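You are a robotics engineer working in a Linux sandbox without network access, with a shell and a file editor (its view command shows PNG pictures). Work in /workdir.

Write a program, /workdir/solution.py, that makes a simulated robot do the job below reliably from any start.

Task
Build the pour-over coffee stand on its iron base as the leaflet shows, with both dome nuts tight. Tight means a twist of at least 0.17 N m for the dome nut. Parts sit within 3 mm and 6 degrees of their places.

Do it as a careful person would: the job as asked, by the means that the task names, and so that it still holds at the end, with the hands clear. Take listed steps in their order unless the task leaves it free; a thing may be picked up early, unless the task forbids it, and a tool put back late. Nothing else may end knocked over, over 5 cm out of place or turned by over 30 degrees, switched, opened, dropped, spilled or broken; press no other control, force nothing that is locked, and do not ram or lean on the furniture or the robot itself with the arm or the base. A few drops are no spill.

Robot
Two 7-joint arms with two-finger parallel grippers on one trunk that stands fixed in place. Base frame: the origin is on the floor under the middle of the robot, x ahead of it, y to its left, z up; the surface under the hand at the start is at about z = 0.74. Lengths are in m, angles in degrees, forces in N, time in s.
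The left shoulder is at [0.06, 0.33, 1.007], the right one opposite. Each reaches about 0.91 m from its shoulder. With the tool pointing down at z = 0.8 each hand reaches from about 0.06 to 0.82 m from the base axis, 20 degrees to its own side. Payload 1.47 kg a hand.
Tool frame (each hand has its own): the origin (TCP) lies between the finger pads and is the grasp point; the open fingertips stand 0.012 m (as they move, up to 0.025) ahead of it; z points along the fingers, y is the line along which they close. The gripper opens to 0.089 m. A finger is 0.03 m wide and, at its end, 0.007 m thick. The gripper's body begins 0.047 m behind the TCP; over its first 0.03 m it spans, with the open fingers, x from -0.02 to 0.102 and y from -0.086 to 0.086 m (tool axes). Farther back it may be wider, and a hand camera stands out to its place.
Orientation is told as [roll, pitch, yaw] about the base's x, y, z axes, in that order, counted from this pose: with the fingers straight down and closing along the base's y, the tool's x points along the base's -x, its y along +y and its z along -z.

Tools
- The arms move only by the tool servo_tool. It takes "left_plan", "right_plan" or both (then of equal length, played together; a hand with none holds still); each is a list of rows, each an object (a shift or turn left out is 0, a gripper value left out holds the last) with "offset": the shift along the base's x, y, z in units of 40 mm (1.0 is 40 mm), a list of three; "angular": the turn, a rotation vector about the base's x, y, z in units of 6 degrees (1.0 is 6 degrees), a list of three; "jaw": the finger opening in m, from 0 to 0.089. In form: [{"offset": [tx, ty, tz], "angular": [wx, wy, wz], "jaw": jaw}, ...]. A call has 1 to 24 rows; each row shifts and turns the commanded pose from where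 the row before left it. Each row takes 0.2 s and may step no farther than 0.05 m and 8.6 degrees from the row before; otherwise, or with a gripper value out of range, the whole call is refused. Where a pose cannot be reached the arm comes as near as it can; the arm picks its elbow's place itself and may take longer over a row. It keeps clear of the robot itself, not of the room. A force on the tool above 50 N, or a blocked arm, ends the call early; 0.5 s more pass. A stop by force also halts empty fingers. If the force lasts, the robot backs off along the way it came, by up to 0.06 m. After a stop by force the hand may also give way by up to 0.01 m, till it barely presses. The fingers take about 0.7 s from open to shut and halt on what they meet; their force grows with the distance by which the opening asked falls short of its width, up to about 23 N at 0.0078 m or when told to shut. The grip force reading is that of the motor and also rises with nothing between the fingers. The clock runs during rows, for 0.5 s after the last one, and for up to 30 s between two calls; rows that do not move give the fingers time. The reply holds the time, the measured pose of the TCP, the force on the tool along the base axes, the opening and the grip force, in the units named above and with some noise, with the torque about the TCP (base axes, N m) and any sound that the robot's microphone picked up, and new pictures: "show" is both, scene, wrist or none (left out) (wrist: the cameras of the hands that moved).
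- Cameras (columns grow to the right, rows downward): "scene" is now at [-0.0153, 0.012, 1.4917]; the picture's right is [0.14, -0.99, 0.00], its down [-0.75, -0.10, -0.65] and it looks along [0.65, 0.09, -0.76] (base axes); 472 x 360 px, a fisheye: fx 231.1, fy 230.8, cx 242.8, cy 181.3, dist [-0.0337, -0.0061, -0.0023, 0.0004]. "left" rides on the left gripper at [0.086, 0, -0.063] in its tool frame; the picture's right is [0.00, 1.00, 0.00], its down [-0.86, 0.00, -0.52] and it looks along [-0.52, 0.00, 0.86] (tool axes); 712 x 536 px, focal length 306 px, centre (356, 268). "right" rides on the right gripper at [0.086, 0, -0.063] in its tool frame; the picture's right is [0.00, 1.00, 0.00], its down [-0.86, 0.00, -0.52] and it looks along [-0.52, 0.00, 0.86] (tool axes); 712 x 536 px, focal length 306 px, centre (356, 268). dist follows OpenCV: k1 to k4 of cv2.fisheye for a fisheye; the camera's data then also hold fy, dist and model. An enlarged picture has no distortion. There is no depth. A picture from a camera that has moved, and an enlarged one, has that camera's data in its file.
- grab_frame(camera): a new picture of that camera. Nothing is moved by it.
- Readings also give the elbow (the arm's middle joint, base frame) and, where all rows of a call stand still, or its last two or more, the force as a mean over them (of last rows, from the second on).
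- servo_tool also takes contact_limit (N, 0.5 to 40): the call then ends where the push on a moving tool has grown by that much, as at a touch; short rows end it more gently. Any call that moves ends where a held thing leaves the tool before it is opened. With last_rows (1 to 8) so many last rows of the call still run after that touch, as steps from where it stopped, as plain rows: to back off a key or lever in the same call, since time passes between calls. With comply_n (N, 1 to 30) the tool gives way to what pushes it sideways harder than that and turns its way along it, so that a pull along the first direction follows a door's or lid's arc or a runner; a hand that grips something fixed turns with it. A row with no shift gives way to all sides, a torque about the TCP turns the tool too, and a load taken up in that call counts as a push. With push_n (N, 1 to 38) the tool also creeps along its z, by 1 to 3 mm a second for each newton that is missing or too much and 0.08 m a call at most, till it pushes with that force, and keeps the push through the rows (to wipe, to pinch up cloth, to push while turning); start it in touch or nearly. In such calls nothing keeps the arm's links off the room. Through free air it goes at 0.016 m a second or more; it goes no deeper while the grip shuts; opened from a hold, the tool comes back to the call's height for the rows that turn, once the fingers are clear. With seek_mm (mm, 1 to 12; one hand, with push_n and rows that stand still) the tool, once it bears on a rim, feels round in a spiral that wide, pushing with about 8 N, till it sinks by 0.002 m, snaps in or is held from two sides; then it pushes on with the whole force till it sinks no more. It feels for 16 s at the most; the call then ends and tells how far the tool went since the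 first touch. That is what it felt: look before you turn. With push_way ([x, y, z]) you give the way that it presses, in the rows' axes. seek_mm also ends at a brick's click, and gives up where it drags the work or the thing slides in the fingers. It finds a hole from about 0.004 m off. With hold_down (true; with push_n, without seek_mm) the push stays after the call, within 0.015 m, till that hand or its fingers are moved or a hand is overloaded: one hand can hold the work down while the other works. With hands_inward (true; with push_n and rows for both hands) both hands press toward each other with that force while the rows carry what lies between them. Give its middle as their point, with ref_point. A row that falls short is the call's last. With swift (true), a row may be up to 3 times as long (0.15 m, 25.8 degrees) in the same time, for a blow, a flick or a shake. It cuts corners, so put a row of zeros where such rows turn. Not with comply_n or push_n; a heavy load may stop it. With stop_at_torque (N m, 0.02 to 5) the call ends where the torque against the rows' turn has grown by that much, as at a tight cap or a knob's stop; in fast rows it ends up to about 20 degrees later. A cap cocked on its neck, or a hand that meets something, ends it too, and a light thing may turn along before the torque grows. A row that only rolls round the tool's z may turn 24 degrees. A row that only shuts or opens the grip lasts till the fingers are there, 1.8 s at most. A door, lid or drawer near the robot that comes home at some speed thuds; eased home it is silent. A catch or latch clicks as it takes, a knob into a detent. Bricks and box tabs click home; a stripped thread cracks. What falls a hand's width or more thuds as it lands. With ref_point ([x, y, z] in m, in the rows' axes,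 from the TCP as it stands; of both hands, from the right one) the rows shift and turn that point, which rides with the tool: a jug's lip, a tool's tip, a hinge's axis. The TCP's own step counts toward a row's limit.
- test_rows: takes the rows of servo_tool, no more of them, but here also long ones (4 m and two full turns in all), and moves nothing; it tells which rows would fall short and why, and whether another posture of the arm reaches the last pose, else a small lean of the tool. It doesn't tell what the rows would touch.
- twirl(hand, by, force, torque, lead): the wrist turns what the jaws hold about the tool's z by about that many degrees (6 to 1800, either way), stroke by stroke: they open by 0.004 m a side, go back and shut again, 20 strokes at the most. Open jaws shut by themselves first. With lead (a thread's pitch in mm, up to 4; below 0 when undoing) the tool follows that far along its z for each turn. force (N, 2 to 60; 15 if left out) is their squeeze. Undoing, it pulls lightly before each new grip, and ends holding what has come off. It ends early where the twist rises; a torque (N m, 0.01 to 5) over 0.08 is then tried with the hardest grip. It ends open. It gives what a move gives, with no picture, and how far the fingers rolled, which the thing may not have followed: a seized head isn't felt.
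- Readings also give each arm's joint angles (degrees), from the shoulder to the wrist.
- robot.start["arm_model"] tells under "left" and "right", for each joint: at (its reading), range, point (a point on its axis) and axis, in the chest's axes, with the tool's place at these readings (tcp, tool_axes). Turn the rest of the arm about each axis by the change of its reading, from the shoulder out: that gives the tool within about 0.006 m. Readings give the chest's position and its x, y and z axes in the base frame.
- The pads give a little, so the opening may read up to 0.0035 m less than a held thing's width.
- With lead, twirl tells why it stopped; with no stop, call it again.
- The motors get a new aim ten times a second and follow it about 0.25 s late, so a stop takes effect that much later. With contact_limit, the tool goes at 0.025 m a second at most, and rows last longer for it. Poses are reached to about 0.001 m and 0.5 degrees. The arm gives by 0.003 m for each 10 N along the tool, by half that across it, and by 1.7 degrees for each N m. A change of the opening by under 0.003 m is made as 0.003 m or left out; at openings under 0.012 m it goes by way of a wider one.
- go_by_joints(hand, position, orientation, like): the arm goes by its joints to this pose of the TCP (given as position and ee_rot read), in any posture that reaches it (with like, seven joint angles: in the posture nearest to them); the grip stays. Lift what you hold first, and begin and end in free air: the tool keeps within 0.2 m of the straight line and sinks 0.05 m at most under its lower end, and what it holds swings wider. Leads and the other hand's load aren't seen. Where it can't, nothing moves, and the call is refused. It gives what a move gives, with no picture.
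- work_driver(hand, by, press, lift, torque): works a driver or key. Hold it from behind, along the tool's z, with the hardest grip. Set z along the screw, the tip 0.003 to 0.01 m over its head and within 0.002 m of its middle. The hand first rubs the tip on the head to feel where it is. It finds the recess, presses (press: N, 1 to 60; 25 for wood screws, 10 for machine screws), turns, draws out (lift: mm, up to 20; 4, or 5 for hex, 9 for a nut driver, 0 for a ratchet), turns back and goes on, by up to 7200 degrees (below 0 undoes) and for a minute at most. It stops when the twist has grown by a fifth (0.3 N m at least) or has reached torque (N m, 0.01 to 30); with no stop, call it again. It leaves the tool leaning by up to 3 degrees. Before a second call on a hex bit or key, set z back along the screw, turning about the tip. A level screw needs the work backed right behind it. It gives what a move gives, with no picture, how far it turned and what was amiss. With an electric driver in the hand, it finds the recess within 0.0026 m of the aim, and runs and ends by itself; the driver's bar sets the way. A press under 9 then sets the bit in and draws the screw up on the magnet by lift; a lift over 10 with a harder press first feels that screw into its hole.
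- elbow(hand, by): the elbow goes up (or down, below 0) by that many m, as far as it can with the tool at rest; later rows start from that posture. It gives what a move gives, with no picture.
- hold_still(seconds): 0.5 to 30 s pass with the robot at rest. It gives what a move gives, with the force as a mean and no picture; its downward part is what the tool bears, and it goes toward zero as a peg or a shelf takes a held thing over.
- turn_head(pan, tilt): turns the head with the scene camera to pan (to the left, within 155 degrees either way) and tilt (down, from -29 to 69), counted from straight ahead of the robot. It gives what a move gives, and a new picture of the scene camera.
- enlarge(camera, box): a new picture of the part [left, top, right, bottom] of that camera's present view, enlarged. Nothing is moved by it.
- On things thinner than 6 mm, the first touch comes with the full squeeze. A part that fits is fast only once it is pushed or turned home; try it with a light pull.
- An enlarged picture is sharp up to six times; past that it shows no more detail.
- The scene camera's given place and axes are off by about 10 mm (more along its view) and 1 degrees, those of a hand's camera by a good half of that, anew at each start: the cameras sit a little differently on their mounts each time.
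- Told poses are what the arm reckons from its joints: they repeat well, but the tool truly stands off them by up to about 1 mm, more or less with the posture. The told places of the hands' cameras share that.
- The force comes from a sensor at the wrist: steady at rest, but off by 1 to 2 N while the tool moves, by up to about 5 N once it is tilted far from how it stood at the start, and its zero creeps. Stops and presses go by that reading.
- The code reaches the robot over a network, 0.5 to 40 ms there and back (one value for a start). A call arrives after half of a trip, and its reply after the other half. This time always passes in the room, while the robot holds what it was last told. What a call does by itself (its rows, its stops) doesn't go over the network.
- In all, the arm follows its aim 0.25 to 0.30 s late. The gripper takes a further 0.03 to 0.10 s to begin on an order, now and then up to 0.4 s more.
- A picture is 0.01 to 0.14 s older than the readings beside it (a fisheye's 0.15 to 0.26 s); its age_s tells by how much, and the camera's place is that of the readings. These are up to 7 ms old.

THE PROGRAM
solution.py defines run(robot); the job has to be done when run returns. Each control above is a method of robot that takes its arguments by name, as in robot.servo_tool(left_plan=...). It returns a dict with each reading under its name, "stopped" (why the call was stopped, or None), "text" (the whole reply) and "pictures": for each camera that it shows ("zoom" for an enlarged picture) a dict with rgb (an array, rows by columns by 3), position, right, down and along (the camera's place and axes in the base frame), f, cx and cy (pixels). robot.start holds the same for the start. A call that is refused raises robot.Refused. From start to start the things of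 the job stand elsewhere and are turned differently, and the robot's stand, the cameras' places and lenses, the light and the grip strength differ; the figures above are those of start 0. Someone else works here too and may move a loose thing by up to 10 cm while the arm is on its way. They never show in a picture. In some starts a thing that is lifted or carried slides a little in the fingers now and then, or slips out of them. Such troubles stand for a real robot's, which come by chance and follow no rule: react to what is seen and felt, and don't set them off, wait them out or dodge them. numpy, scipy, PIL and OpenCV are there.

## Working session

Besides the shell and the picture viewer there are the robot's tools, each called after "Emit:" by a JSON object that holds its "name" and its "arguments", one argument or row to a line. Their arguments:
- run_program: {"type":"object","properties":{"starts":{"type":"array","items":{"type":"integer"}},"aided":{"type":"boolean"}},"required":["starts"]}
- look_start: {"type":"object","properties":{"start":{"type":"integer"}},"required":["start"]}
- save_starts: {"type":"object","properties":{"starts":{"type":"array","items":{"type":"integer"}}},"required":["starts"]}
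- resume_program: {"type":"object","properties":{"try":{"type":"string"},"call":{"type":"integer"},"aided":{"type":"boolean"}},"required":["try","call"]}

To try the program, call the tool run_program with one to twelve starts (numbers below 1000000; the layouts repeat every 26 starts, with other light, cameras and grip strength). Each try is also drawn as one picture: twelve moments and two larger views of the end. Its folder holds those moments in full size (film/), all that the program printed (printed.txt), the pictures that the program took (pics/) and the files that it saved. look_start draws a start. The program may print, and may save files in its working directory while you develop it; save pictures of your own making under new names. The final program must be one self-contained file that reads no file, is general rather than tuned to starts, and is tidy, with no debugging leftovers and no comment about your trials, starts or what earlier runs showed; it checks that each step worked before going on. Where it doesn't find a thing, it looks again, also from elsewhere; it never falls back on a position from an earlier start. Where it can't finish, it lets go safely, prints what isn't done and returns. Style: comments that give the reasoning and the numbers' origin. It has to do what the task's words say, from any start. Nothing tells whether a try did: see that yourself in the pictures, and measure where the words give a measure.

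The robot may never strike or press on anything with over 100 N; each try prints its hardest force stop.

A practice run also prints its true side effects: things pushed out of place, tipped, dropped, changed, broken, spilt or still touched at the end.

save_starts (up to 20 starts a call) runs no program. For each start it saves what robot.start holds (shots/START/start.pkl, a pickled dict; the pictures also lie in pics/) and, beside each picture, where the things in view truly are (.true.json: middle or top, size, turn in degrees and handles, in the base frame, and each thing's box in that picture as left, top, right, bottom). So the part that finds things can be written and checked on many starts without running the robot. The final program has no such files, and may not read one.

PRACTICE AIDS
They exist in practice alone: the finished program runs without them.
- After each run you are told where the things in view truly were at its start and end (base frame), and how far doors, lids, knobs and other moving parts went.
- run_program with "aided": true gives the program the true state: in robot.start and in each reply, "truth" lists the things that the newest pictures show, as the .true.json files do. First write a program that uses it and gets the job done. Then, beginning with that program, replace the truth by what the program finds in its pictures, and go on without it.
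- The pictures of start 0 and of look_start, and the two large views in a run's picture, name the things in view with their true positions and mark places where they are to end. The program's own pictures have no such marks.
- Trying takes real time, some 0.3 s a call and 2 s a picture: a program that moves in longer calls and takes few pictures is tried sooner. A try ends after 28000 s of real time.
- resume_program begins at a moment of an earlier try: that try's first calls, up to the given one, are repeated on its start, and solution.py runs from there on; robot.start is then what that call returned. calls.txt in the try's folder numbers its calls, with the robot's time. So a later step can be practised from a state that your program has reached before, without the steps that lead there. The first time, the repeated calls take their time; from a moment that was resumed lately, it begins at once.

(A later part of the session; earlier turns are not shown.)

```bash
cd /workdir && ls && wc -l src/*.py && cat build.sh
```

```text
__pycache__
ba.py
build.sh
dbg.py
dev0.py
final_v1.py
geo.py
lg.sh
mont.py
ov.sh
pics
resume.sh
runs
shots
solution.py
src
src_bak_0140
src_bak_0425
src_bak_0630
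start0
tmp
   77 src/a_head.py
  151 src/b_shapes.py
  287 src/c_vision.py
  180 src/d_arm.py
  200 src/e_find.py
  152 src/f_plan.py
  527 src/g_job.py
   77 src/z_dev.py
 1651 total
#!/bin/bash
cd /workdir
if [ "$1" = dev ]; then cat src/[a-z]_*.py > solution.py; [ -n "$2" ] && cat "$2" >> solution.py
else cat src/[a-y]_*.py | grep -v '^ *D(' > solution.py; fi
python3 -m py_compile solution.py && wc -l solution.py
```

```bash
cd /workdir && cat src/g_job.py
```

```text
# ---------------------------------------------------------------- the job

class Seat(namedtuple('Seat', 'kind host offset depth')):
    """Where a part goes: its pose on the host, and how far above that the two can first touch."""

    def pose(self):
        return self.host.pose @ self.offset


HIGH = 1.02  # a hand at this height passes over the finished stand (0.94) with its camera
# Further freedoms for a fit: of a thing that was seen before and rests as it did then; of one between
# flat pads, which can slide along the tool's x and z and turn about its y; and of one that is seated.
NEAR = (20, 20, 2, 0.01, 0.01, 10)
IN_HAND = (10, 0.7, 10, 0.4, 10, 0.4)
IN_SEAT = (1, 1, 10, 3, 3, 3)
# The reach of a foot that goes into a hole, from its middle toward the diagonal.
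FOOT = {'post': 11.3 * MM, 'beaker': 30 * MM, 'dripper': 24.5 * MM}


def socket(kind, pose):
    """For a post in its seat, the socket round it, whose edges are easily taken for the post's."""
    return [apply(pose, block(13, 13, 0, 24))] if kind == 'post' else []


class Job:
    def __init__(self, robot):
        self.mishaps = Trouble, robot.Refused
        self.arms = [Arm(robot, side) for side in ('left', 'right')]
        self.parts, self.fixtures, self.stand = [], [], []
        self.area, self.first_views = TABLE_AREA, []
        self.held = self.in_hand = None  # the part in the fingers, and its pose in the tool frame
        self.grip, self.failed = None, Counter()  # the last grip used, and how often each has failed

    def of_kind(self, kind):
        return [part for part in self.parts if part.kind == kind]

    def loose(self):
        return [part for part in self.parts if part not in self.stand]

    def others(self, *things):
        return [thing for thing in self.parts + self.fixtures if thing not in things]

    # ------------------------------------------------------------ finding everything

    def look_round(self):
        """Survey the table with both hands, from other places too if need be."""
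        right = self.arms[1]
        right.swing(station(right, PARK))
        for nudge in NUDGES:
            try:
                return self.find_parts([survey(arm, nudge) for arm in self.arms])
            except Trouble as trouble:
                print(f'Looking round: {trouble}.')
        raise Trouble('the parts were not all found')

    def find_parts(self, own_views):
        """Find every part in the two hands' pictures, and from them what stands round about."""
        views, table = own_views[0] + own_views[1], self.arm.table
        parts, area = [], TABLE_AREA
        for kind, facts in KINDS.items():
            found = sightings(kind, views, table, area, parts)[:facts.count]
            if sum(seen.support > facts.support for seen in found) < facts.count:
                raise Trouble(f'a {kind} is missing')
            parts += [Thing(kind, seen.pose) for seen in found]
            if kind == 'base':
                base = parts[0]
                area = own_area(views, table, base)
                # Each arm is off in height by its own millimetre or two.
                for arm, own in zip(self.arms, own_views):
                    arm.table = fit(base.shape, base.pose, own, UPRIGHT).pose[2, 3]
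        self.parts, self.stand, self.area = parts, [base], area
        self.first_views = self.without(self.loose(), views)
        a, b = [post.pose[:3, 3] for post in self.of_kind('post')]
        _, back, low, high = area
        self.fixtures = [
            Thing('holder', shift(*(a + b)[:2] / 2, table) @ spin(z=heading(a - b))),
            Thing('rest', shift(z=-KINDS['bridge'].foot) @ self.of_kind('bridge')[0].pose),
            Thing('leaflet', shift(back, 0, table)),
            Thing('neighbour', shift(0.6, low, table) @ spin(z=-90)),
            Thing('neighbour', shift(0.6, high, table) @ spin(z=90))]

    @staticmethod
    def without(parts, views):
        return [view.hiding([body for part in parts for body in part.bodies()]) for view in views]

    def look_again(self, seat):
        """Find the base and all loose parts anew; go on looking from elsewhere while one is missing."""
        views, missing = [], [self.stand[0]] + self.loose()
        for nudge, beyond in zip(NUDGES, (0.08, 0.2, 0.2)):
            for arm in sorted(self.arms, key=lambda arm: arm is not self.arm):
                self.use(arm)
                for place in SURVEY[1:]:
                    self.fly(station(arm, place, nudge))
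                    arm.set_jaw(OPEN)
                    views.append(arm.look())
            for part in list(missing):
                seen = self.see(part, watching(views, part.corners()))
                if seen.support > 0.7 and seen.count > 60:
                    self.update(part, seen.pose)
                    missing.remove(part)
            for part in list(missing):
                known = [other for other in self.parts if other not in missing and other.kind != 'base']
                hints = [part.pose] + [shift(z=5 * MM) @ seat.pose()] * (part.kind == seat.kind)
                # All but the flat parts can roll over the tape.
                area = self.area + np.array([0, 0, -beyond, beyond]) * (KINDS[part.kind].lying is not None)
                merit, pose = search(part, hints, self.without(known, views), self.first_views, self.arm.table, area)
                D('FOUND', part.kind, _fmt(pose), round(merit, 2), 'was', _fmt(part.pose))
                if merit > 0.45:
                    self.update(part, pose)
                    missing.remove(part)
            if not missing:
                return
        raise Lost(f'the {missing[0].kind} is nowhere to be seen')

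    # ------------------------------------------------------------ moving about

    def use(self, arm):
        """Work with this arm from now on; the other one makes way."""
        if arm is not self.arm:
            self.fly(station(self.arm, PARK))
            for thing in self.others():
                thing.pose = shift(z=arm.table - self.arm.table) @ thing.pose
            self.arm = arm

    def fly(self, goal):
        """Take the empty hand over everything to a high pose, with the arm in a fresh posture."""
        arm = self.arm
        if arm.aim[2, 3] < HIGH - MM:
            arm.go(arm.leaned(shift(z=HIGH - arm.aim[2, 3]) @ arm.aim), rest=0)
        arm.swing(arm.leaned(shift(z=max(0, HIGH - goal[2, 3])) @ goal, 15 * MM))

    def travel(self, goal):
        """Carry the held part up, across and down, in separate calls so that no corner is cut."""
        arm = self.arm
        arm.go(arm.leaned(LIFT @ arm.aim), step=0.01)
        points = np.vstack([hand_points(self.grip.opening, self.grip.width), filled(self.held.bodies(self.in_hand))])
        across = way_across(arm, goal, points, self.others(self.held))
        if across[0][2, 3] > arm.aim[2, 3] + MM:
            arm.go(across[0], rest=0)
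        arm.go(*across[1:], rest=0)
        arm.go(arm.leaned(goal))

    def clear_of(self, part, tool):
        """The tool pose drawn back and raised till the whole hand is 15 mm over the part."""
        lowest = apply(tool @ BACK, hand_points(self.grip.opening, self.grip.width))[:, 2].min()
        return self.arm.leaned(shift(z=max(0, part.corners()[:, 2].max() + 15 * MM - lowest)) @ tool @ BACK)

    # ------------------------------------------------------------ measuring

    def unhidden(self, thing, views):
        """The views without the parts that stand in front of the thing."""
        middle, clear = thing.corners().mean(0), []
        for view in views:
            eye = view.pose[:3, 3]
            bodies = [body for other in self.parts if other not in (thing, self.held) for body in other.bodies()
                      if np.linalg.norm(body.mean(0) - eye) < np.linalg.norm(middle - eye)
                      and body[:, 2].max() > thing.pose[2, 3] + 10 * MM]
            if self.held not in (None, thing):
                bodies += self.held.bodies(view.tool @ self.in_hand)
            clear.append(view.hiding(bodies))
        return clear

    def see(self, thing, views, freedom=NEAR, slack=4 * MM):
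        """Fit a standing thing near where it is expected."""
        views = self.unhidden(thing, views)
        _, pose = scan(thing.shape, [thing.pose], views, slack, MM)[0]
        return fit(thing.shape, pose, views, freedom)

    def locate(self, thing, views):
        """Bring a standing thing's pose up to date."""
        seen = self.see(thing, views)
        if seen.support < 0.4:
            raise Trouble(f'the {thing.kind} is not where it was')
        self.update(thing, seen.pose)

    def update(self, thing, pose):
        """What has been built moves as one."""
        change = pose @ inverse(thing.pose)
        for moved in self.stand if thing in self.stand else [thing]:
            moved.pose = change @ moved.pose

    def expect(self, parts, view):
        """Make sure that no part is gone from a place which the view shows well."""
        for part in parts:
            seen = self.see(part, [view])
            if seen.count > 60 and seen.support < 0.35:
                raise Trouble(f'the {part.kind} is not where it was')

    def measure_grip(self, views, background=()):
        """See how the held part sits in the fingers, leaving out bodies behind it that would mislead.

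        Returns whether it was seen clearly.
        """
        part, tool = self.held, views[0].tool
        part.pose = tool @ self.in_hand
        if not self.holding():
            raise Trouble(f'the {part.kind} is no longer in the fingers')
        views = [view.hiding(background) for view in views]
        # The bridge's ring can also roll between the pads.
        freedom, rolls = (IN_HAND[:5] + (5,), range(-20, 21, 2)) if part.kind == 'bridge' else (IN_HAND, [0])
        seen = fit(part.shape, part.pose, views, freedom, frame=tool)
        if seen.support < 0.75:  # it may have slid farther than a fit reaches
            guesses = [tool @ spin(y=angle) @ self.in_hand @ spin(z=roll)
                       for angle in range(-24, 25, 2) for roll in rolls]
            for _, guess in scan(part.shape, guesses, views, 10 * MM, MM, tool[:3, ::2].T)[:3]:
                other = fit(part.shape, guess, views, freedom, frame=tool)
                if other.support > seen.support + 0.1 and other.count > 0.5 * seen.count:
                    seen = other
        if seen.support < 0.4:
            return False
        D('  GRIP', np.round((inverse(tool) @ seen.pose @ inverse(self.in_hand))[:3, 3] * 1e3, 1), np.round(turn_between(self.in_hand, inverse(tool) @ seen.pose), 1))
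        part.pose, self.in_hand = seen.pose, inverse(tool) @ seen.pose
        return True

    def inspect(self, part, seat):
        """See that the part sits in its seat, and note just where.

        The look is slantwise from the robot's side, where heights and leans show. The limits are
        the task's 3 mm and 6 degrees, less what this measurement may be off sideways.
        """
        arm, base = self.arm, self.stand[0]
        self.fly(shift(*base.pose[:2, 3]) @ hand(-0.09, 0, HIGH, -170 * arm.sign))
        arm.set_jaw(OPEN)
        view = arm.look()
        self.locate(base, [view])
        part.pose = seat.pose() @ spin(z=heading((inverse(seat.pose()) @ part.pose)[:3, 0]))
        views = self.unhidden(part, [view, arm.look(part.corners())])
        seen = fit(part.shape, part.pose, [view.hiding(socket(part.kind, part.pose)) for view in views], IN_SEAT)
        off = inverse(part.pose) @ seen.pose
        D('  SITS', part.kind, round(seen.support, 2), seen.count, _fmt(off))
        close = np.linalg.norm(off[:3, 3]) < 3 * MM and apart(seen.pose, part.pose) < 2.4 * MM and lean(off) < 5
        if seen.support < 0.4 or not close:
            raise Trouble(f'the {part.kind} does not sit in its place')
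        part.pose = part.pose @ shift(*off[:2, 3])

    # ------------------------------------------------------------ taking and setting down

    def take(self, part, plan, wary):
        """Grip a part. If wary, see first that no loose part has been moved."""
        arm, self.grip = plan.arm, plan.grip
        self.use(arm)
        part.pose = part.pose @ spin(z=plan.pick_turn)
        self.fly(self.clear_of(part, part.pose @ plan.grip.tool))
        if wary:
            arm.settle()
            self.expect(self.loose(), arm.look())
        arm.go(self.clear_of(part, part.pose @ plan.grip.tool), jaw=plan.grip.opening)
        self.locate(part, [arm.look(), arm.look(part.corners())])
        tool = part.pose @ plan.grip.tool
        arm.go(self.clear_of(part, tool), rest=0)
        touched = arm.feel(tool @ BACK, 5 * MM) or arm.feel(tool, 5 * MM)
        # Within the last 3 mm, the tips have only met what the part rests on.
        if np.linalg.norm((arm.pose - tool)[:3, 3]) > (3 if touched else 5) * MM:
            raise Trouble(f'the fingers did not get all the way to the {part.kind}')
        if touched:
            arm.rise(1.5 * MM)
        seen = self.see(part, [arm.look()])
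        if seen.support < 0.35 or apart(seen.pose, part.pose) > 4 * MM:
            raise Trouble(f'the {part.kind} is not between the fingers')
        arm.set_jaw(0)
        self.held, self.in_hand = part, inverse(arm.pose) @ part.pose
        if not self.holding():
            width, self.held = arm.opening, None
            arm.set_jaw(plan.grip.opening)
            raise Trouble(f'the fingers closed to {width / MM:.0f} mm on the {part.kind}')

    def holding(self):
        """Whether the opening fits the part; the pads give by up to 3.5 mm."""
        return self.held is not None and max(self.grip.width - 6 * MM, MM) < self.arm.opening < self.grip.width + 5 * MM

    def tool_for(self, pose, plan):
        """The tool pose that brings the held part to the pose, turned about as planned."""
        period = KINDS[self.held.kind].period
        turn = heading((spin(z=plan.put_turn) @ plan.grip.tool @ self.in_hand)[:3, 0])
        turn -= wrap(turn, period) if period else 0
        return pose @ spin(z=turn) @ inverse(self.in_hand)

    def edge_in(self, seated, depth, attempt):
        """Start the held part's foot into its hole edge first. Returns whether it met the rim.

        A socket leaves 0.35 mm a side, less than the arm's error, and a foot that is dragged over
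        the rim turns the part in the fingers. Leaned toward a diagonal, so that this side is 5.5 mm
        lower, the foot dips into the hole from 3.5 mm aside. It is moved till it bears on the wall,
        let down along it and set upright.
        """
        arm, reach = self.arm, FOOT[self.held.kind]
        slant = math.degrees(math.asin(5.5 * MM / (2 * reach)))

        def tool(share, aside, height):
            return shift(z=height) @ seated @ edge @ shift(aside * MM) @ spin(y=share * slant) @ inverse(edge)

        def dip():
            return (arm.pose @ edge - seated @ edge)[2, 3] + 0.3 * MM

        # Each attempt goes on to the next diagonal toward which the arm can lean.
        for diagonal in range(attempt, attempt + 4):
            edge = self.in_hand @ spin(z=45 + 90 * diagonal) @ shift(reach)
            if arm.spare_reach(tool(1, 3.5, depth + 12 * MM)) > 5 * MM:
                break
        arm.go(tool(1, -3.5, depth + 12 * MM), step=0.01, rest=0)
        if not arm.feel(tool(1, -3.5, depth - 14 * MM), 1.2 * MM, 3):
            return False
        arm.follow([tool(1, 2.1, dip())], 1.5 * MM, rest=1)
        arm.feel(tool(1, 2.1, dip() - 3.3 * MM), MM, 3)
        height = dip()
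        D('  dip', round((height - depth) * 1e3, 1))
        # The part gives way in the fingers, so the push against the wall has to go on all the while.
        arm.follow([tool(share, 3.5 - 1.4 * share, height) for share in (0.85, 0.7, 0.55, 0.4, 0.2, 0)])
        if not arm.feel(tool(0, 2.1, height - 4 * MM), 1.5 * MM):
            arm.follow([tool(0, 0.7, height - 4 * MM)], rest=0)
        return True

    def put(self, seat, plan):
        """Bring the held part into its seat, by sight and then by feel."""
        arm, part = self.arm, self.held

        def goal(height):
            return arm.leaned(shift(z=height) @ self.tool_for(seat.pose(), plan))

        def still_to_go():
            return (arm.pose @ self.in_hand - seat.pose())[2, 3]

        def early():
            """How far over its seat a filter is let go, so that the fingers stay off the dripper.

            The outer finger's back ends 3 mm lower than the pads' tips; another 2 mm are to spare.
            """
            tips = apply(inverse(self.in_hand), [0, 0, tip_ahead(0)])[2]
            return max(0, seat.depth + 5 * MM - tips) if part.kind == 'filter' else 0

        # From a little behind, the camera sees the seat beside the part's foot.
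        behind = shift(*-25 * MM * spin(z=heading(goal(0)[:3, 0]))[:3, 0])
        self.travel(behind @ goal(seat.depth + 15 * MM))
        for attempt in range(5):
            views = [arm.look()]
            if part.kind in ('post', 'nut'):
                views.append(arm.look(np.vstack([apply(seat.pose(), block(15, 15, 0, 25)),
                                                 apply(arm.pose @ self.in_hand, block(15, 15, 0, 20))])))
            if not self.measure_grip(views, socket(part.kind, seat.pose())):
                raise Trouble(f'the {part.kind} is not seen clearly in the fingers')
            self.locate(seat.host, views)
            arm.go(goal(seat.depth + 15 * MM), step=0.01, rest=0)
            tight = part.kind == 'post' or (attempt and part.kind in FOOT)
            started = not tight or self.edge_in(goal(0), seat.depth, attempt)
            touched = started and arm.feel(shift(z=(early() or -10 * MM) - still_to_go()) @ arm.aim, 1.5 * MM)
            D('  left', started, touched, round(still_to_go() * 1e3, 2), np.round((arm.pose - goal(0))[:2, 3] * 1e3, 2))
            # A part that has missed stands a whole depth too high; a nut meets its thread 8 mm up.
            limit = 10 * MM if part.kind == 'nut' else min(0.65 * seat.depth, 7 * MM)
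            if (touched or early()) and still_to_go() - early() < limit:
                return
            arm.go(arm.leaned(shift(z=seat.depth + 15 * MM - still_to_go()) @ arm.aim), step=0.01, rest=0)
            arm.go(arm.leaned(behind @ goal(seat.depth + 15 * MM)), step=0.01)
        raise Trouble(f'the {part.kind} does not go into its place')

    def set_aside(self, spot, plan):
        """Set the held part down in a pose on the table."""
        arm, part = self.arm, self.held
        self.travel(shift(z=25 * MM) @ self.tool_for(spot, plan))
        self.measure_grip([arm.look()])
        arm.go(shift(z=15 * MM) @ self.tool_for(spot, plan), step=0.01)
        arm.feel(shift(z=-10 * MM) @ self.tool_for(spot, plan), 1.5 * MM, 3)
        self.release()
        part.pose = shift(*(part.pose - spot)[:2, 3]) @ spot

    def screw(self):
        """Run the nut down its M6 thread (1 mm a turn, six turns) and tighten it.

        A call lasts a minute, which is about three turns. The task wants 0.17 N m; 0.25 is asked
        for, since the wrist's torque reading is off by a few hundredths.
        """
        for _ in range(6):
            stopped = self.arm.twirl(by=1800, lead=1.0, torque=0.25)
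            if stopped and 'torque asked for' in stopped:
                return
        self.held = None
        raise Trouble('the nut does not come tight')

    def release(self):
        """Open by 7 mm a side and draw back along the fingers, then rise clear."""
        arm, part = self.arm, self.held
        part.pose, self.held = arm.pose @ self.in_hand, None
        arm.set_jaw(min(self.grip.opening, arm.opening + 14 * MM))
        clear = self.clear_of(part, arm.aim)
        arm.go(arm.leaned(arm.aim @ BACK), step=0.01, rest=0)
        arm.go(clear, rest=0)

    # ------------------------------------------------------------ the steps

    def obstacles(self, part):
        """What a hand at the part has to keep clear of; not the neighbour's place if it lies in it."""
        return [thing for thing in self.others(part)
                if thing.kind != 'neighbour' or thing.gap(part.corners()) > 0]

    def relays(self, part, at_part, at_seat):
        """Poses on the table from which the part could go on: (merit, part, pose, plan to get there)."""
        def rated(pose, *stages):
            legs = [best_plan(start, end, self.failed) for start, end in zip(stages, stages[1:])]
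            merits = [leg.merit for leg in legs]
            # Each leg is a further chance of a mishap.
            return 0.8 * min(merits) + 0.2 * np.mean(merits) - 2 * MM * (len(legs) - 1), part, pose, legs[0]

        things = self.others(part)
        for spot in free_spots(self.arms, part.pose, self.area, self.arm.table, things):
            at_spot = holds(self.arms, part.kind, spot, things)
            yield rated(spot, at_part, at_spot, at_seat)
            for side in lying(part.kind, 90) if lean(part.pose) > 30 else []:
                at_side = holds(self.arms, part.kind, spot @ side, things)
                yield rated(spot @ side, at_part, at_side, at_spot, at_seat)

    def fetch(self, seat, wary):
        """Take a part for the seat, by way of free spots if no one grip can do it all."""
        parts = [part for part in self.loose() if part.kind == seat.kind]
        for stage in range(4):
            at_seat = holds(self.arms, seat.kind, seat.pose(), self.others(seat.host), seat=True)
            at_part = {part: holds(self.arms, part.kind, part.pose, self.obstacles(part)) for part in parts}
            plans = {part: best_plan(at_part[part], at_seat, self.failed) for part in parts}
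            part = max(parts, key=lambda part: plans[part].merit)
            plan, spot = plans[part], None
            if plan.merit < 2 * MM and stage < 3:
                relay = max((relay for part in parts for relay in self.relays(part, at_part[part], at_seat)),
                            key=lambda relay: relay[0])
                if relay[0] > plan.merit:
                    _, part, spot, plan = relay
            D('PLAN', seat.kind, plan.arm.side, round(plan.merit * 1e3, 1), 'grip', [g is plan.grip for g in GRIPS[seat.kind]].index(True), plan.pick_turn, plan.put_turn, _fmt(part.pose), 'relay ' + _fmt(spot) if spot is not None else '')
            # The hand's model is generous and the approach ends at a touch, so a tight plan is still tried.
            if plan.merit < -16 * MM:
                break
            table = self.arm.table
            self.take(part, plan, wary)
            if spot is None:
                return part, plan
            self.set_aside(shift(z=self.arm.table - table) @ spot, plan)
        raise Trouble(f'no hand can get at the {seat.kind} and its place')

    def free_hand(self):
        """After a mishap, put a part that is still held on a free spot, or just draw back."""
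        arm, part = self.arm, self.held
        if self.holding():
            grip, things = dataclasses.replace(self.grip, tool=inverse(self.in_hand)), self.others(part)
            spot = free_spots([arm], arm.pose, self.area, arm.table, things)[0]
            options = [(*best_turn(arm, part.kind, grip, pose, things), pose)
                       for pose in [spot] + [spot @ side for side in lying(part.kind, 90)]]
            merit, turn, pose = max(options, key=lambda option: min(option[0], 0))
            self.set_aside(pose, Plan(merit, arm, grip, 0, turn))
        else:
            self.held = None
            arm.follow([arm.leaned(arm.aim @ BACK)], step=0.01, rest=0)

    def bring(self, seat, wary):
        """Get a part into the seat, and let go of it there."""
        for part in self.loose():
            off = inverse(seat.pose()) @ part.pose
            if part.kind == seat.kind == 'nut' and apart(off, shift()) < 3 * MM and abs(off[2, 3]) < 12 * MM:
                # This one is on its stud already, so it must not be lifted.
                at_part = holds(self.arms, 'nut', part.pose, self.others(part, seat.host), seat=True)
                self.take(part, best_plan(at_part, at_part, self.failed), wary)
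                break
        else:
            part, plan = self.fetch(seat, wary)
            self.put(seat, plan)
        if part.kind == 'nut':
            self.screw()
        self.release()
        return part

    def fit_part(self, seat):
        """One of the leaflet's steps, with fresh starts after a mishap."""
        for attempt in range(8):
            try:
                if attempt:
                    self.free_hand()
                    self.look_again(seat)
                part = self.bring(seat, wary=not attempt)
                self.inspect(part, seat)
                self.stand.append(part)
                return part
            except self.mishaps as trouble:
                print(f'Fitting the {seat.kind}: {trouble}.')
                D('TROUBLE', trouble)
                self.failed[self.arm, self.grip] += 1
                if isinstance(trouble, Lost):
                    break
        raise Trouble(f'the {seat.kind} could not be fitted')

    def far_first(self, seats):
        """Seats for a pair of parts, so ordered that the second part is not carried past the first."""
        source = next(part for part in self.loose() if part.kind == seats[0].kind)
        return sorted(seats, key=lambda seat: -apart(seat.pose(), source.pose))

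    def build(self):
        """The leaflet's steps in their order. The heights are those of the parts' shapes."""
        base, ends = self.stand[0], (SOCKET_X, -SOCKET_X)
        for seat in self.far_first([Seat('post', base, shift(x, 0, PLATE_TOP), SOCKET_TOP - PLATE_TOP) for x in ends]):
            self.fit_part(seat)
        self.fit_part(Seat('beaker', base, shift(z=PLATE_TOP), 6 * MM))
        bridge = self.fit_part(Seat('bridge', base, shift(z=PLATE_TOP + POST_WOOD), POST_TOP - POST_WOOD))
        for seat in self.far_first([Seat('nut', bridge, shift(x, 0, BRIDGE_THICK), 12 * MM) for x in ends]):
            self.fit_part(seat)
        dripper = self.fit_part(Seat('dripper', bridge, shift(z=-4 * MM), 12 * MM))
        # The filter has 2 mm of play. It goes on the base's axis, or that would add to the dripper's play.
        x, y = (inverse(dripper.pose) @ base.pose)[:2, 3]
        self.fit_part(Seat('filter', dripper, shift(x, y, 16.5 * MM), 50 * MM))

    def finish(self):
        """Put down what is still held, take the hand away, and tell what is not done."""
        try:
            if self.held is not None:
                self.free_hand()
            self.fly(station(self.arm, PARK))
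        except self.mishaps as trouble:
            print(f'Clearing away: {trouble}.')
        undone = Counter({kind: facts.count for kind, facts in KINDS.items() if kind != 'base'})
        undone -= Counter(part.kind for part in self.stand)
        print(f'Not in place: {", ".join(undone.elements())}.' if undone else 'The stand is built.')


def run(robot):
    job = Job(robot)
    try:
        job.look_round()
        job.build()
    except job.mishaps as trouble:
        print(f'Giving up: {trouble}.')
    job.finish()
```

```bash
cd /workdir && cat src/f_plan.py
```

```text
# ---------------------------------------------------------------- choosing grips and ways

def tips_at(height, width, yaw=0, tilt=0):
    """The tool pose that has the fingertips at this height (mm) when they shut on this width."""
    return hand(0, 0, height * MM, yaw, tilt) @ shift(z=-tip_ahead(width * MM))


def sidelong(height, width, tilt, past):
    """A tool pose for a lying part, whose pads get only so far (mm) past its axis, short of the table."""
    corner = 16 * abs(math.cos(math.radians(tilt)))  # a finger's half width
    return shift(np.sign(tilt) * (past - corner) * MM) @ tips_at(height, width, tilt=tilt)


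def tiptoe(height, width, yaw, tilt, past=9):
    """A tilted tool pose that has the pads' lower corners at this height, and the tips so far past the middle (mm)."""
    corner = 16 * abs(math.sin(math.radians(tilt)))
    return spin(z=yaw) @ shift(np.sign(tilt) * past * MM) @ tips_at(height + corner, width, tilt=tilt)


@dataclasses.dataclass(eq=False)
class Grip:
    tool: np.ndarray  # the tool's pose in the part's frame
    opening: float    # to come with
    width: float      # that is held
    flaw: float       # how much room it is worth to avoid this grip
    makeshift: bool   # serves only to move the part to a free spot


def grips(tools, opening, width, flaw=0):
    """Grips that can seat a part, the preferred one first; sizes in mm."""
    return [Grip(tool, opening * MM, width * MM, (flaw + rank / 2) * MM, False) for rank, tool in enumerate(tools)]


def makeshifts(tools, opening, width, flaw=1):
    return [Grip(tool, opening * MM, width * MM, flaw * MM, True) for tool in tools]


# Frames on the cones' rims, with z up along the wall and y out through it.
DRIPPER_RIM = shift(0, 43 * MM, 66 * MM) @ spin(x=-20)
FILTER_RIM = shift(0, 44.5 * MM, 64.8 * MM) @ spin(x=-21)
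# A part that lies is stood up by a grip at about 45 degrees to its axis, so that the hand is never
# level. Where that cannot be reached, a grip square to its axis lays it down elsewhere first.
GRIPS = {
    # Tilted by 35 degrees, the camera looks straight down past the post into the socket.
    'post': grips([hand(0, 0, 100 * MM, tilt=35)], 40, 16)
    + makeshifts([sidelong(height, 16, tilt, 5) for height in (35, 60, 85)
                  for tilt in (-45, -60, 65, 90, -90, 115, -115)], 30, 16)
    # Beside its faces, the pads roll a lying post into line as they shut.
    + makeshifts([spin(z=roll) @ sidelong(height, 16, tilt, 2) for height in (35, 60, 85)
                  for tilt in (90, -90) for roll in (18, -18)], 30, 16, flaw=3),
    # The tilt keeps the knuckles clear of the posts, between which the beaker goes.
    'beaker': grips([hand(0, 0, 75 * MM, tilt=tilt) for tilt in (15, 35, 45)], 82, 60)
    + makeshifts([hand(0, 0, 75 * MM, tilt=tilt) for tilt in (-45, -55, 60)]
                 + [sidelong(46, 60, tilt, 18) for tilt in (90, -90)], 82, 60),
    # Across the ring, with the tips 4 mm under it. Off its rest, they stay 3 mm over the underside,
    # and close to the stand there is only room to pinch the ring's wall or, less firmly, its edge.
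    'bridge': grips([tips_at(-4, 70, yaw, tilt) for yaw in (0, 20, -20) for tilt in (0, 12)], 84, 70)
    + grips([tips_at(3, 70, yaw) for yaw in (0, 20, -20, 42, -42)], 84, 70, flaw=5)
    + makeshifts([tiptoe(1.5, 70, yaw, tilt) for yaw in (25, -25, 50, -50) for tilt in (25, -25)], 80, 70, flaw=7)
    + makeshifts([spin(z=turn) @ shift(y=28 * MM) @ tips_at(3, 14, yaw)
                  for turn in (0, 30, -30) for yaw in (0, 180)], 26, 14, flaw=3),
    # In line with the tool, to be twirled; the tips stay 2.5 mm over the table and the bridge.
    'nut': grips([tips_at(2.5, 24)], 40, 24) + makeshifts([tips_at(6, 24, tilt=tilt) for tilt in (-15, 15)], 40, 24),
    # Both cones are wider than the jaws, so their walls are pinched. At 132 degrees, a dripper that
    # stands on its rim can be laid on its side with the camera clear of the table.
    'dripper': grips([DRIPPER_RIM @ tips_at(-22, 0, yaw) for yaw in (0, 180)], 28, 4)
    + makeshifts([sidelong(21, 70, tilt, 14) for tilt in (90, -90, 115, -115, 132)], 89, 69),
    # Of a filter in the dripper, only 13 mm can be gripped; elsewhere a deeper pinch holds it better.
    # Its mesh is too slippery for a grip across the cone, so one that lies with its mouth away from
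    # the robot is pinched aslant, from above.
    'filter': grips([FILTER_RIM @ tips_at(-17, 0, yaw) for yaw in (0, 180)], 24, 4)
    + grips([FILTER_RIM @ tips_at(-9, 0, yaw) for yaw in (0, 180)], 24, 4, flaw=3)
    + makeshifts([FILTER_RIM @ tiptoe(-11, 0, yaw, tilt, 17) for yaw in (0, 180) for tilt in (62, -62)], 20, 4),
}
AMPLE = 10 * MM  # more room or reach than this makes a grip no better
BACK = shift(z=-25 * MM)  # the fingers come and go along their own line for this far
LIFT = shift(z=32 * MM)  # takes a post out of its 24 mm deep holder


def clearance(poses, points, things):
    """How near points that ride with the tool come to the things, over these tool poses."""
    return min(thing.gap(apply(pose, points)) for pose in poses for thing in things)


def best_turn(arm, kind, grip, pose, things):
    """(merit, turn about the part's axis) for the best way to use a grip on a part at the pose.

    The merit is the tightest of the margins: to other things, of the reach, of the wrist's range,
    and to a hand so level that the arm comes near the table.
    """
    points, options = hand_points(grip.opening, grip.width), [(-1.0, 0)]
    for yaw in np.arange(0, 360, KINDS[kind].period or 15):
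        tool = pose @ spin(z=yaw) @ grip.tool
        wrist = abs(wrap(heading(tool[:3, 0]) - arm.bearing(tool)))
        reach = min(arm.spare_reach(tool), arm.spare_reach(LIFT @ tool))
        # The wrist's range ends 180 degrees from the arm's bearing; past a lean of 70 the forearm is low.
        merit = min(reach / 2, np.interp(wrist, (100, 135, 165, 180), (10, 0, -2, -20)) * MM,
                    (70 - lean(tool @ FINGERS_DOWN)) * 0.5 * MM, AMPLE)
        if merit > -AMPLE and apply(tool, points)[:, 2].min() > arm.table - MM:
            merit = min(merit, clearance([tool, tool @ BACK, LIFT @ tool], points, things) - 2 * MM)
            options.append((merit - wrist * 0.01 * MM + min(reach, 0.1) / 100, yaw))
    return max(options)


Plan = namedtuple('Plan', 'merit arm grip pick_turn put_turn')


def holds(arms, kind, pose, things, seat=False):
    """For each arm and grip: the grip, with its merit and best turn at this pose."""
    return {(arm, rank): (grip, *best_turn(arm, kind, grip, pose, things))
            for arm in arms for rank, grip in enumerate(GRIPS[kind]) if not (seat and grip.makeshift)}


def best_plan(at_start, at_end, failed):
    """The arm and grip that do best both where a part is and where it is to go.

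    Each time that one of them has failed makes it count for less, so that others get their turn.
    """
    plans = []
    for (arm, rank), (grip, second, put_turn) in at_end.items():
        _, first, pick_turn = at_start[arm, rank]
        plans.append(Plan(min(first, second) + (first + second) / 10 - grip.flaw, arm, grip, pick_turn, put_turn))
    return max(plans, key=lambda plan: plan.merit - 2 * MM * failed[plan.arm, plan.grip])


def free_spots(arms, near, area, table, things):
    """A few poses on the bare table within reach of these arms, the roomiest and nearest first."""
    rated, spots = [], []
    for x, y in itertools.product(np.arange(TABLE_FRONT + 0.06, area[1], 0.02), np.arange(area[2], area[3], 0.02)):
        spot = shift(x, y, table)
        room = min(thing.gap(np.array([[x, y, table + 5 * MM], [x, y, table + 60 * MM]]), 0.09) for thing in things)
        reach = min(arm.spare_reach(spot @ hand(0, 0, 0.06)) for arm in arms)
        rated.append((min(room, reach + 0.06, x - TABLE_FRONT) - 0.05 * apart(spot, near), spot))
    rated.sort(key=lambda pair: -pair[0])
    for merit, spot in rated:
        if not spots or (merit > 0.7 * rated[0][0] and all(apart(spot, other) > 0.05 for other in spots)):
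            spots.append(spot)
    return spots[:5]


def way_across(arm, goal, points, things):
    """The level part of the way to the goal: as low as leaves 12 mm to everything in between."""
    for height in np.arange(max(arm.aim[2, 3], goal[2, 3]), 1.2, 0.01):
        start, end = (shift(z=height - pose[2, 3]) @ pose for pose in (arm.aim, goal))
        count = 2 + int(apart(start, end) / 0.02 + np.linalg.norm(turn_between(start, end)) / 15)
        poses = [arm.leaned(pose) for pose in [start] + arm.line(end, count, start)]
        lowest = min(apply(pose, points)[:, 2].min() for pose in poses)
        if min(lowest - arm.table, clearance(poses, points, things)) > 12 * MM:
            return poses
    raise Trouble('there is no free way')
```

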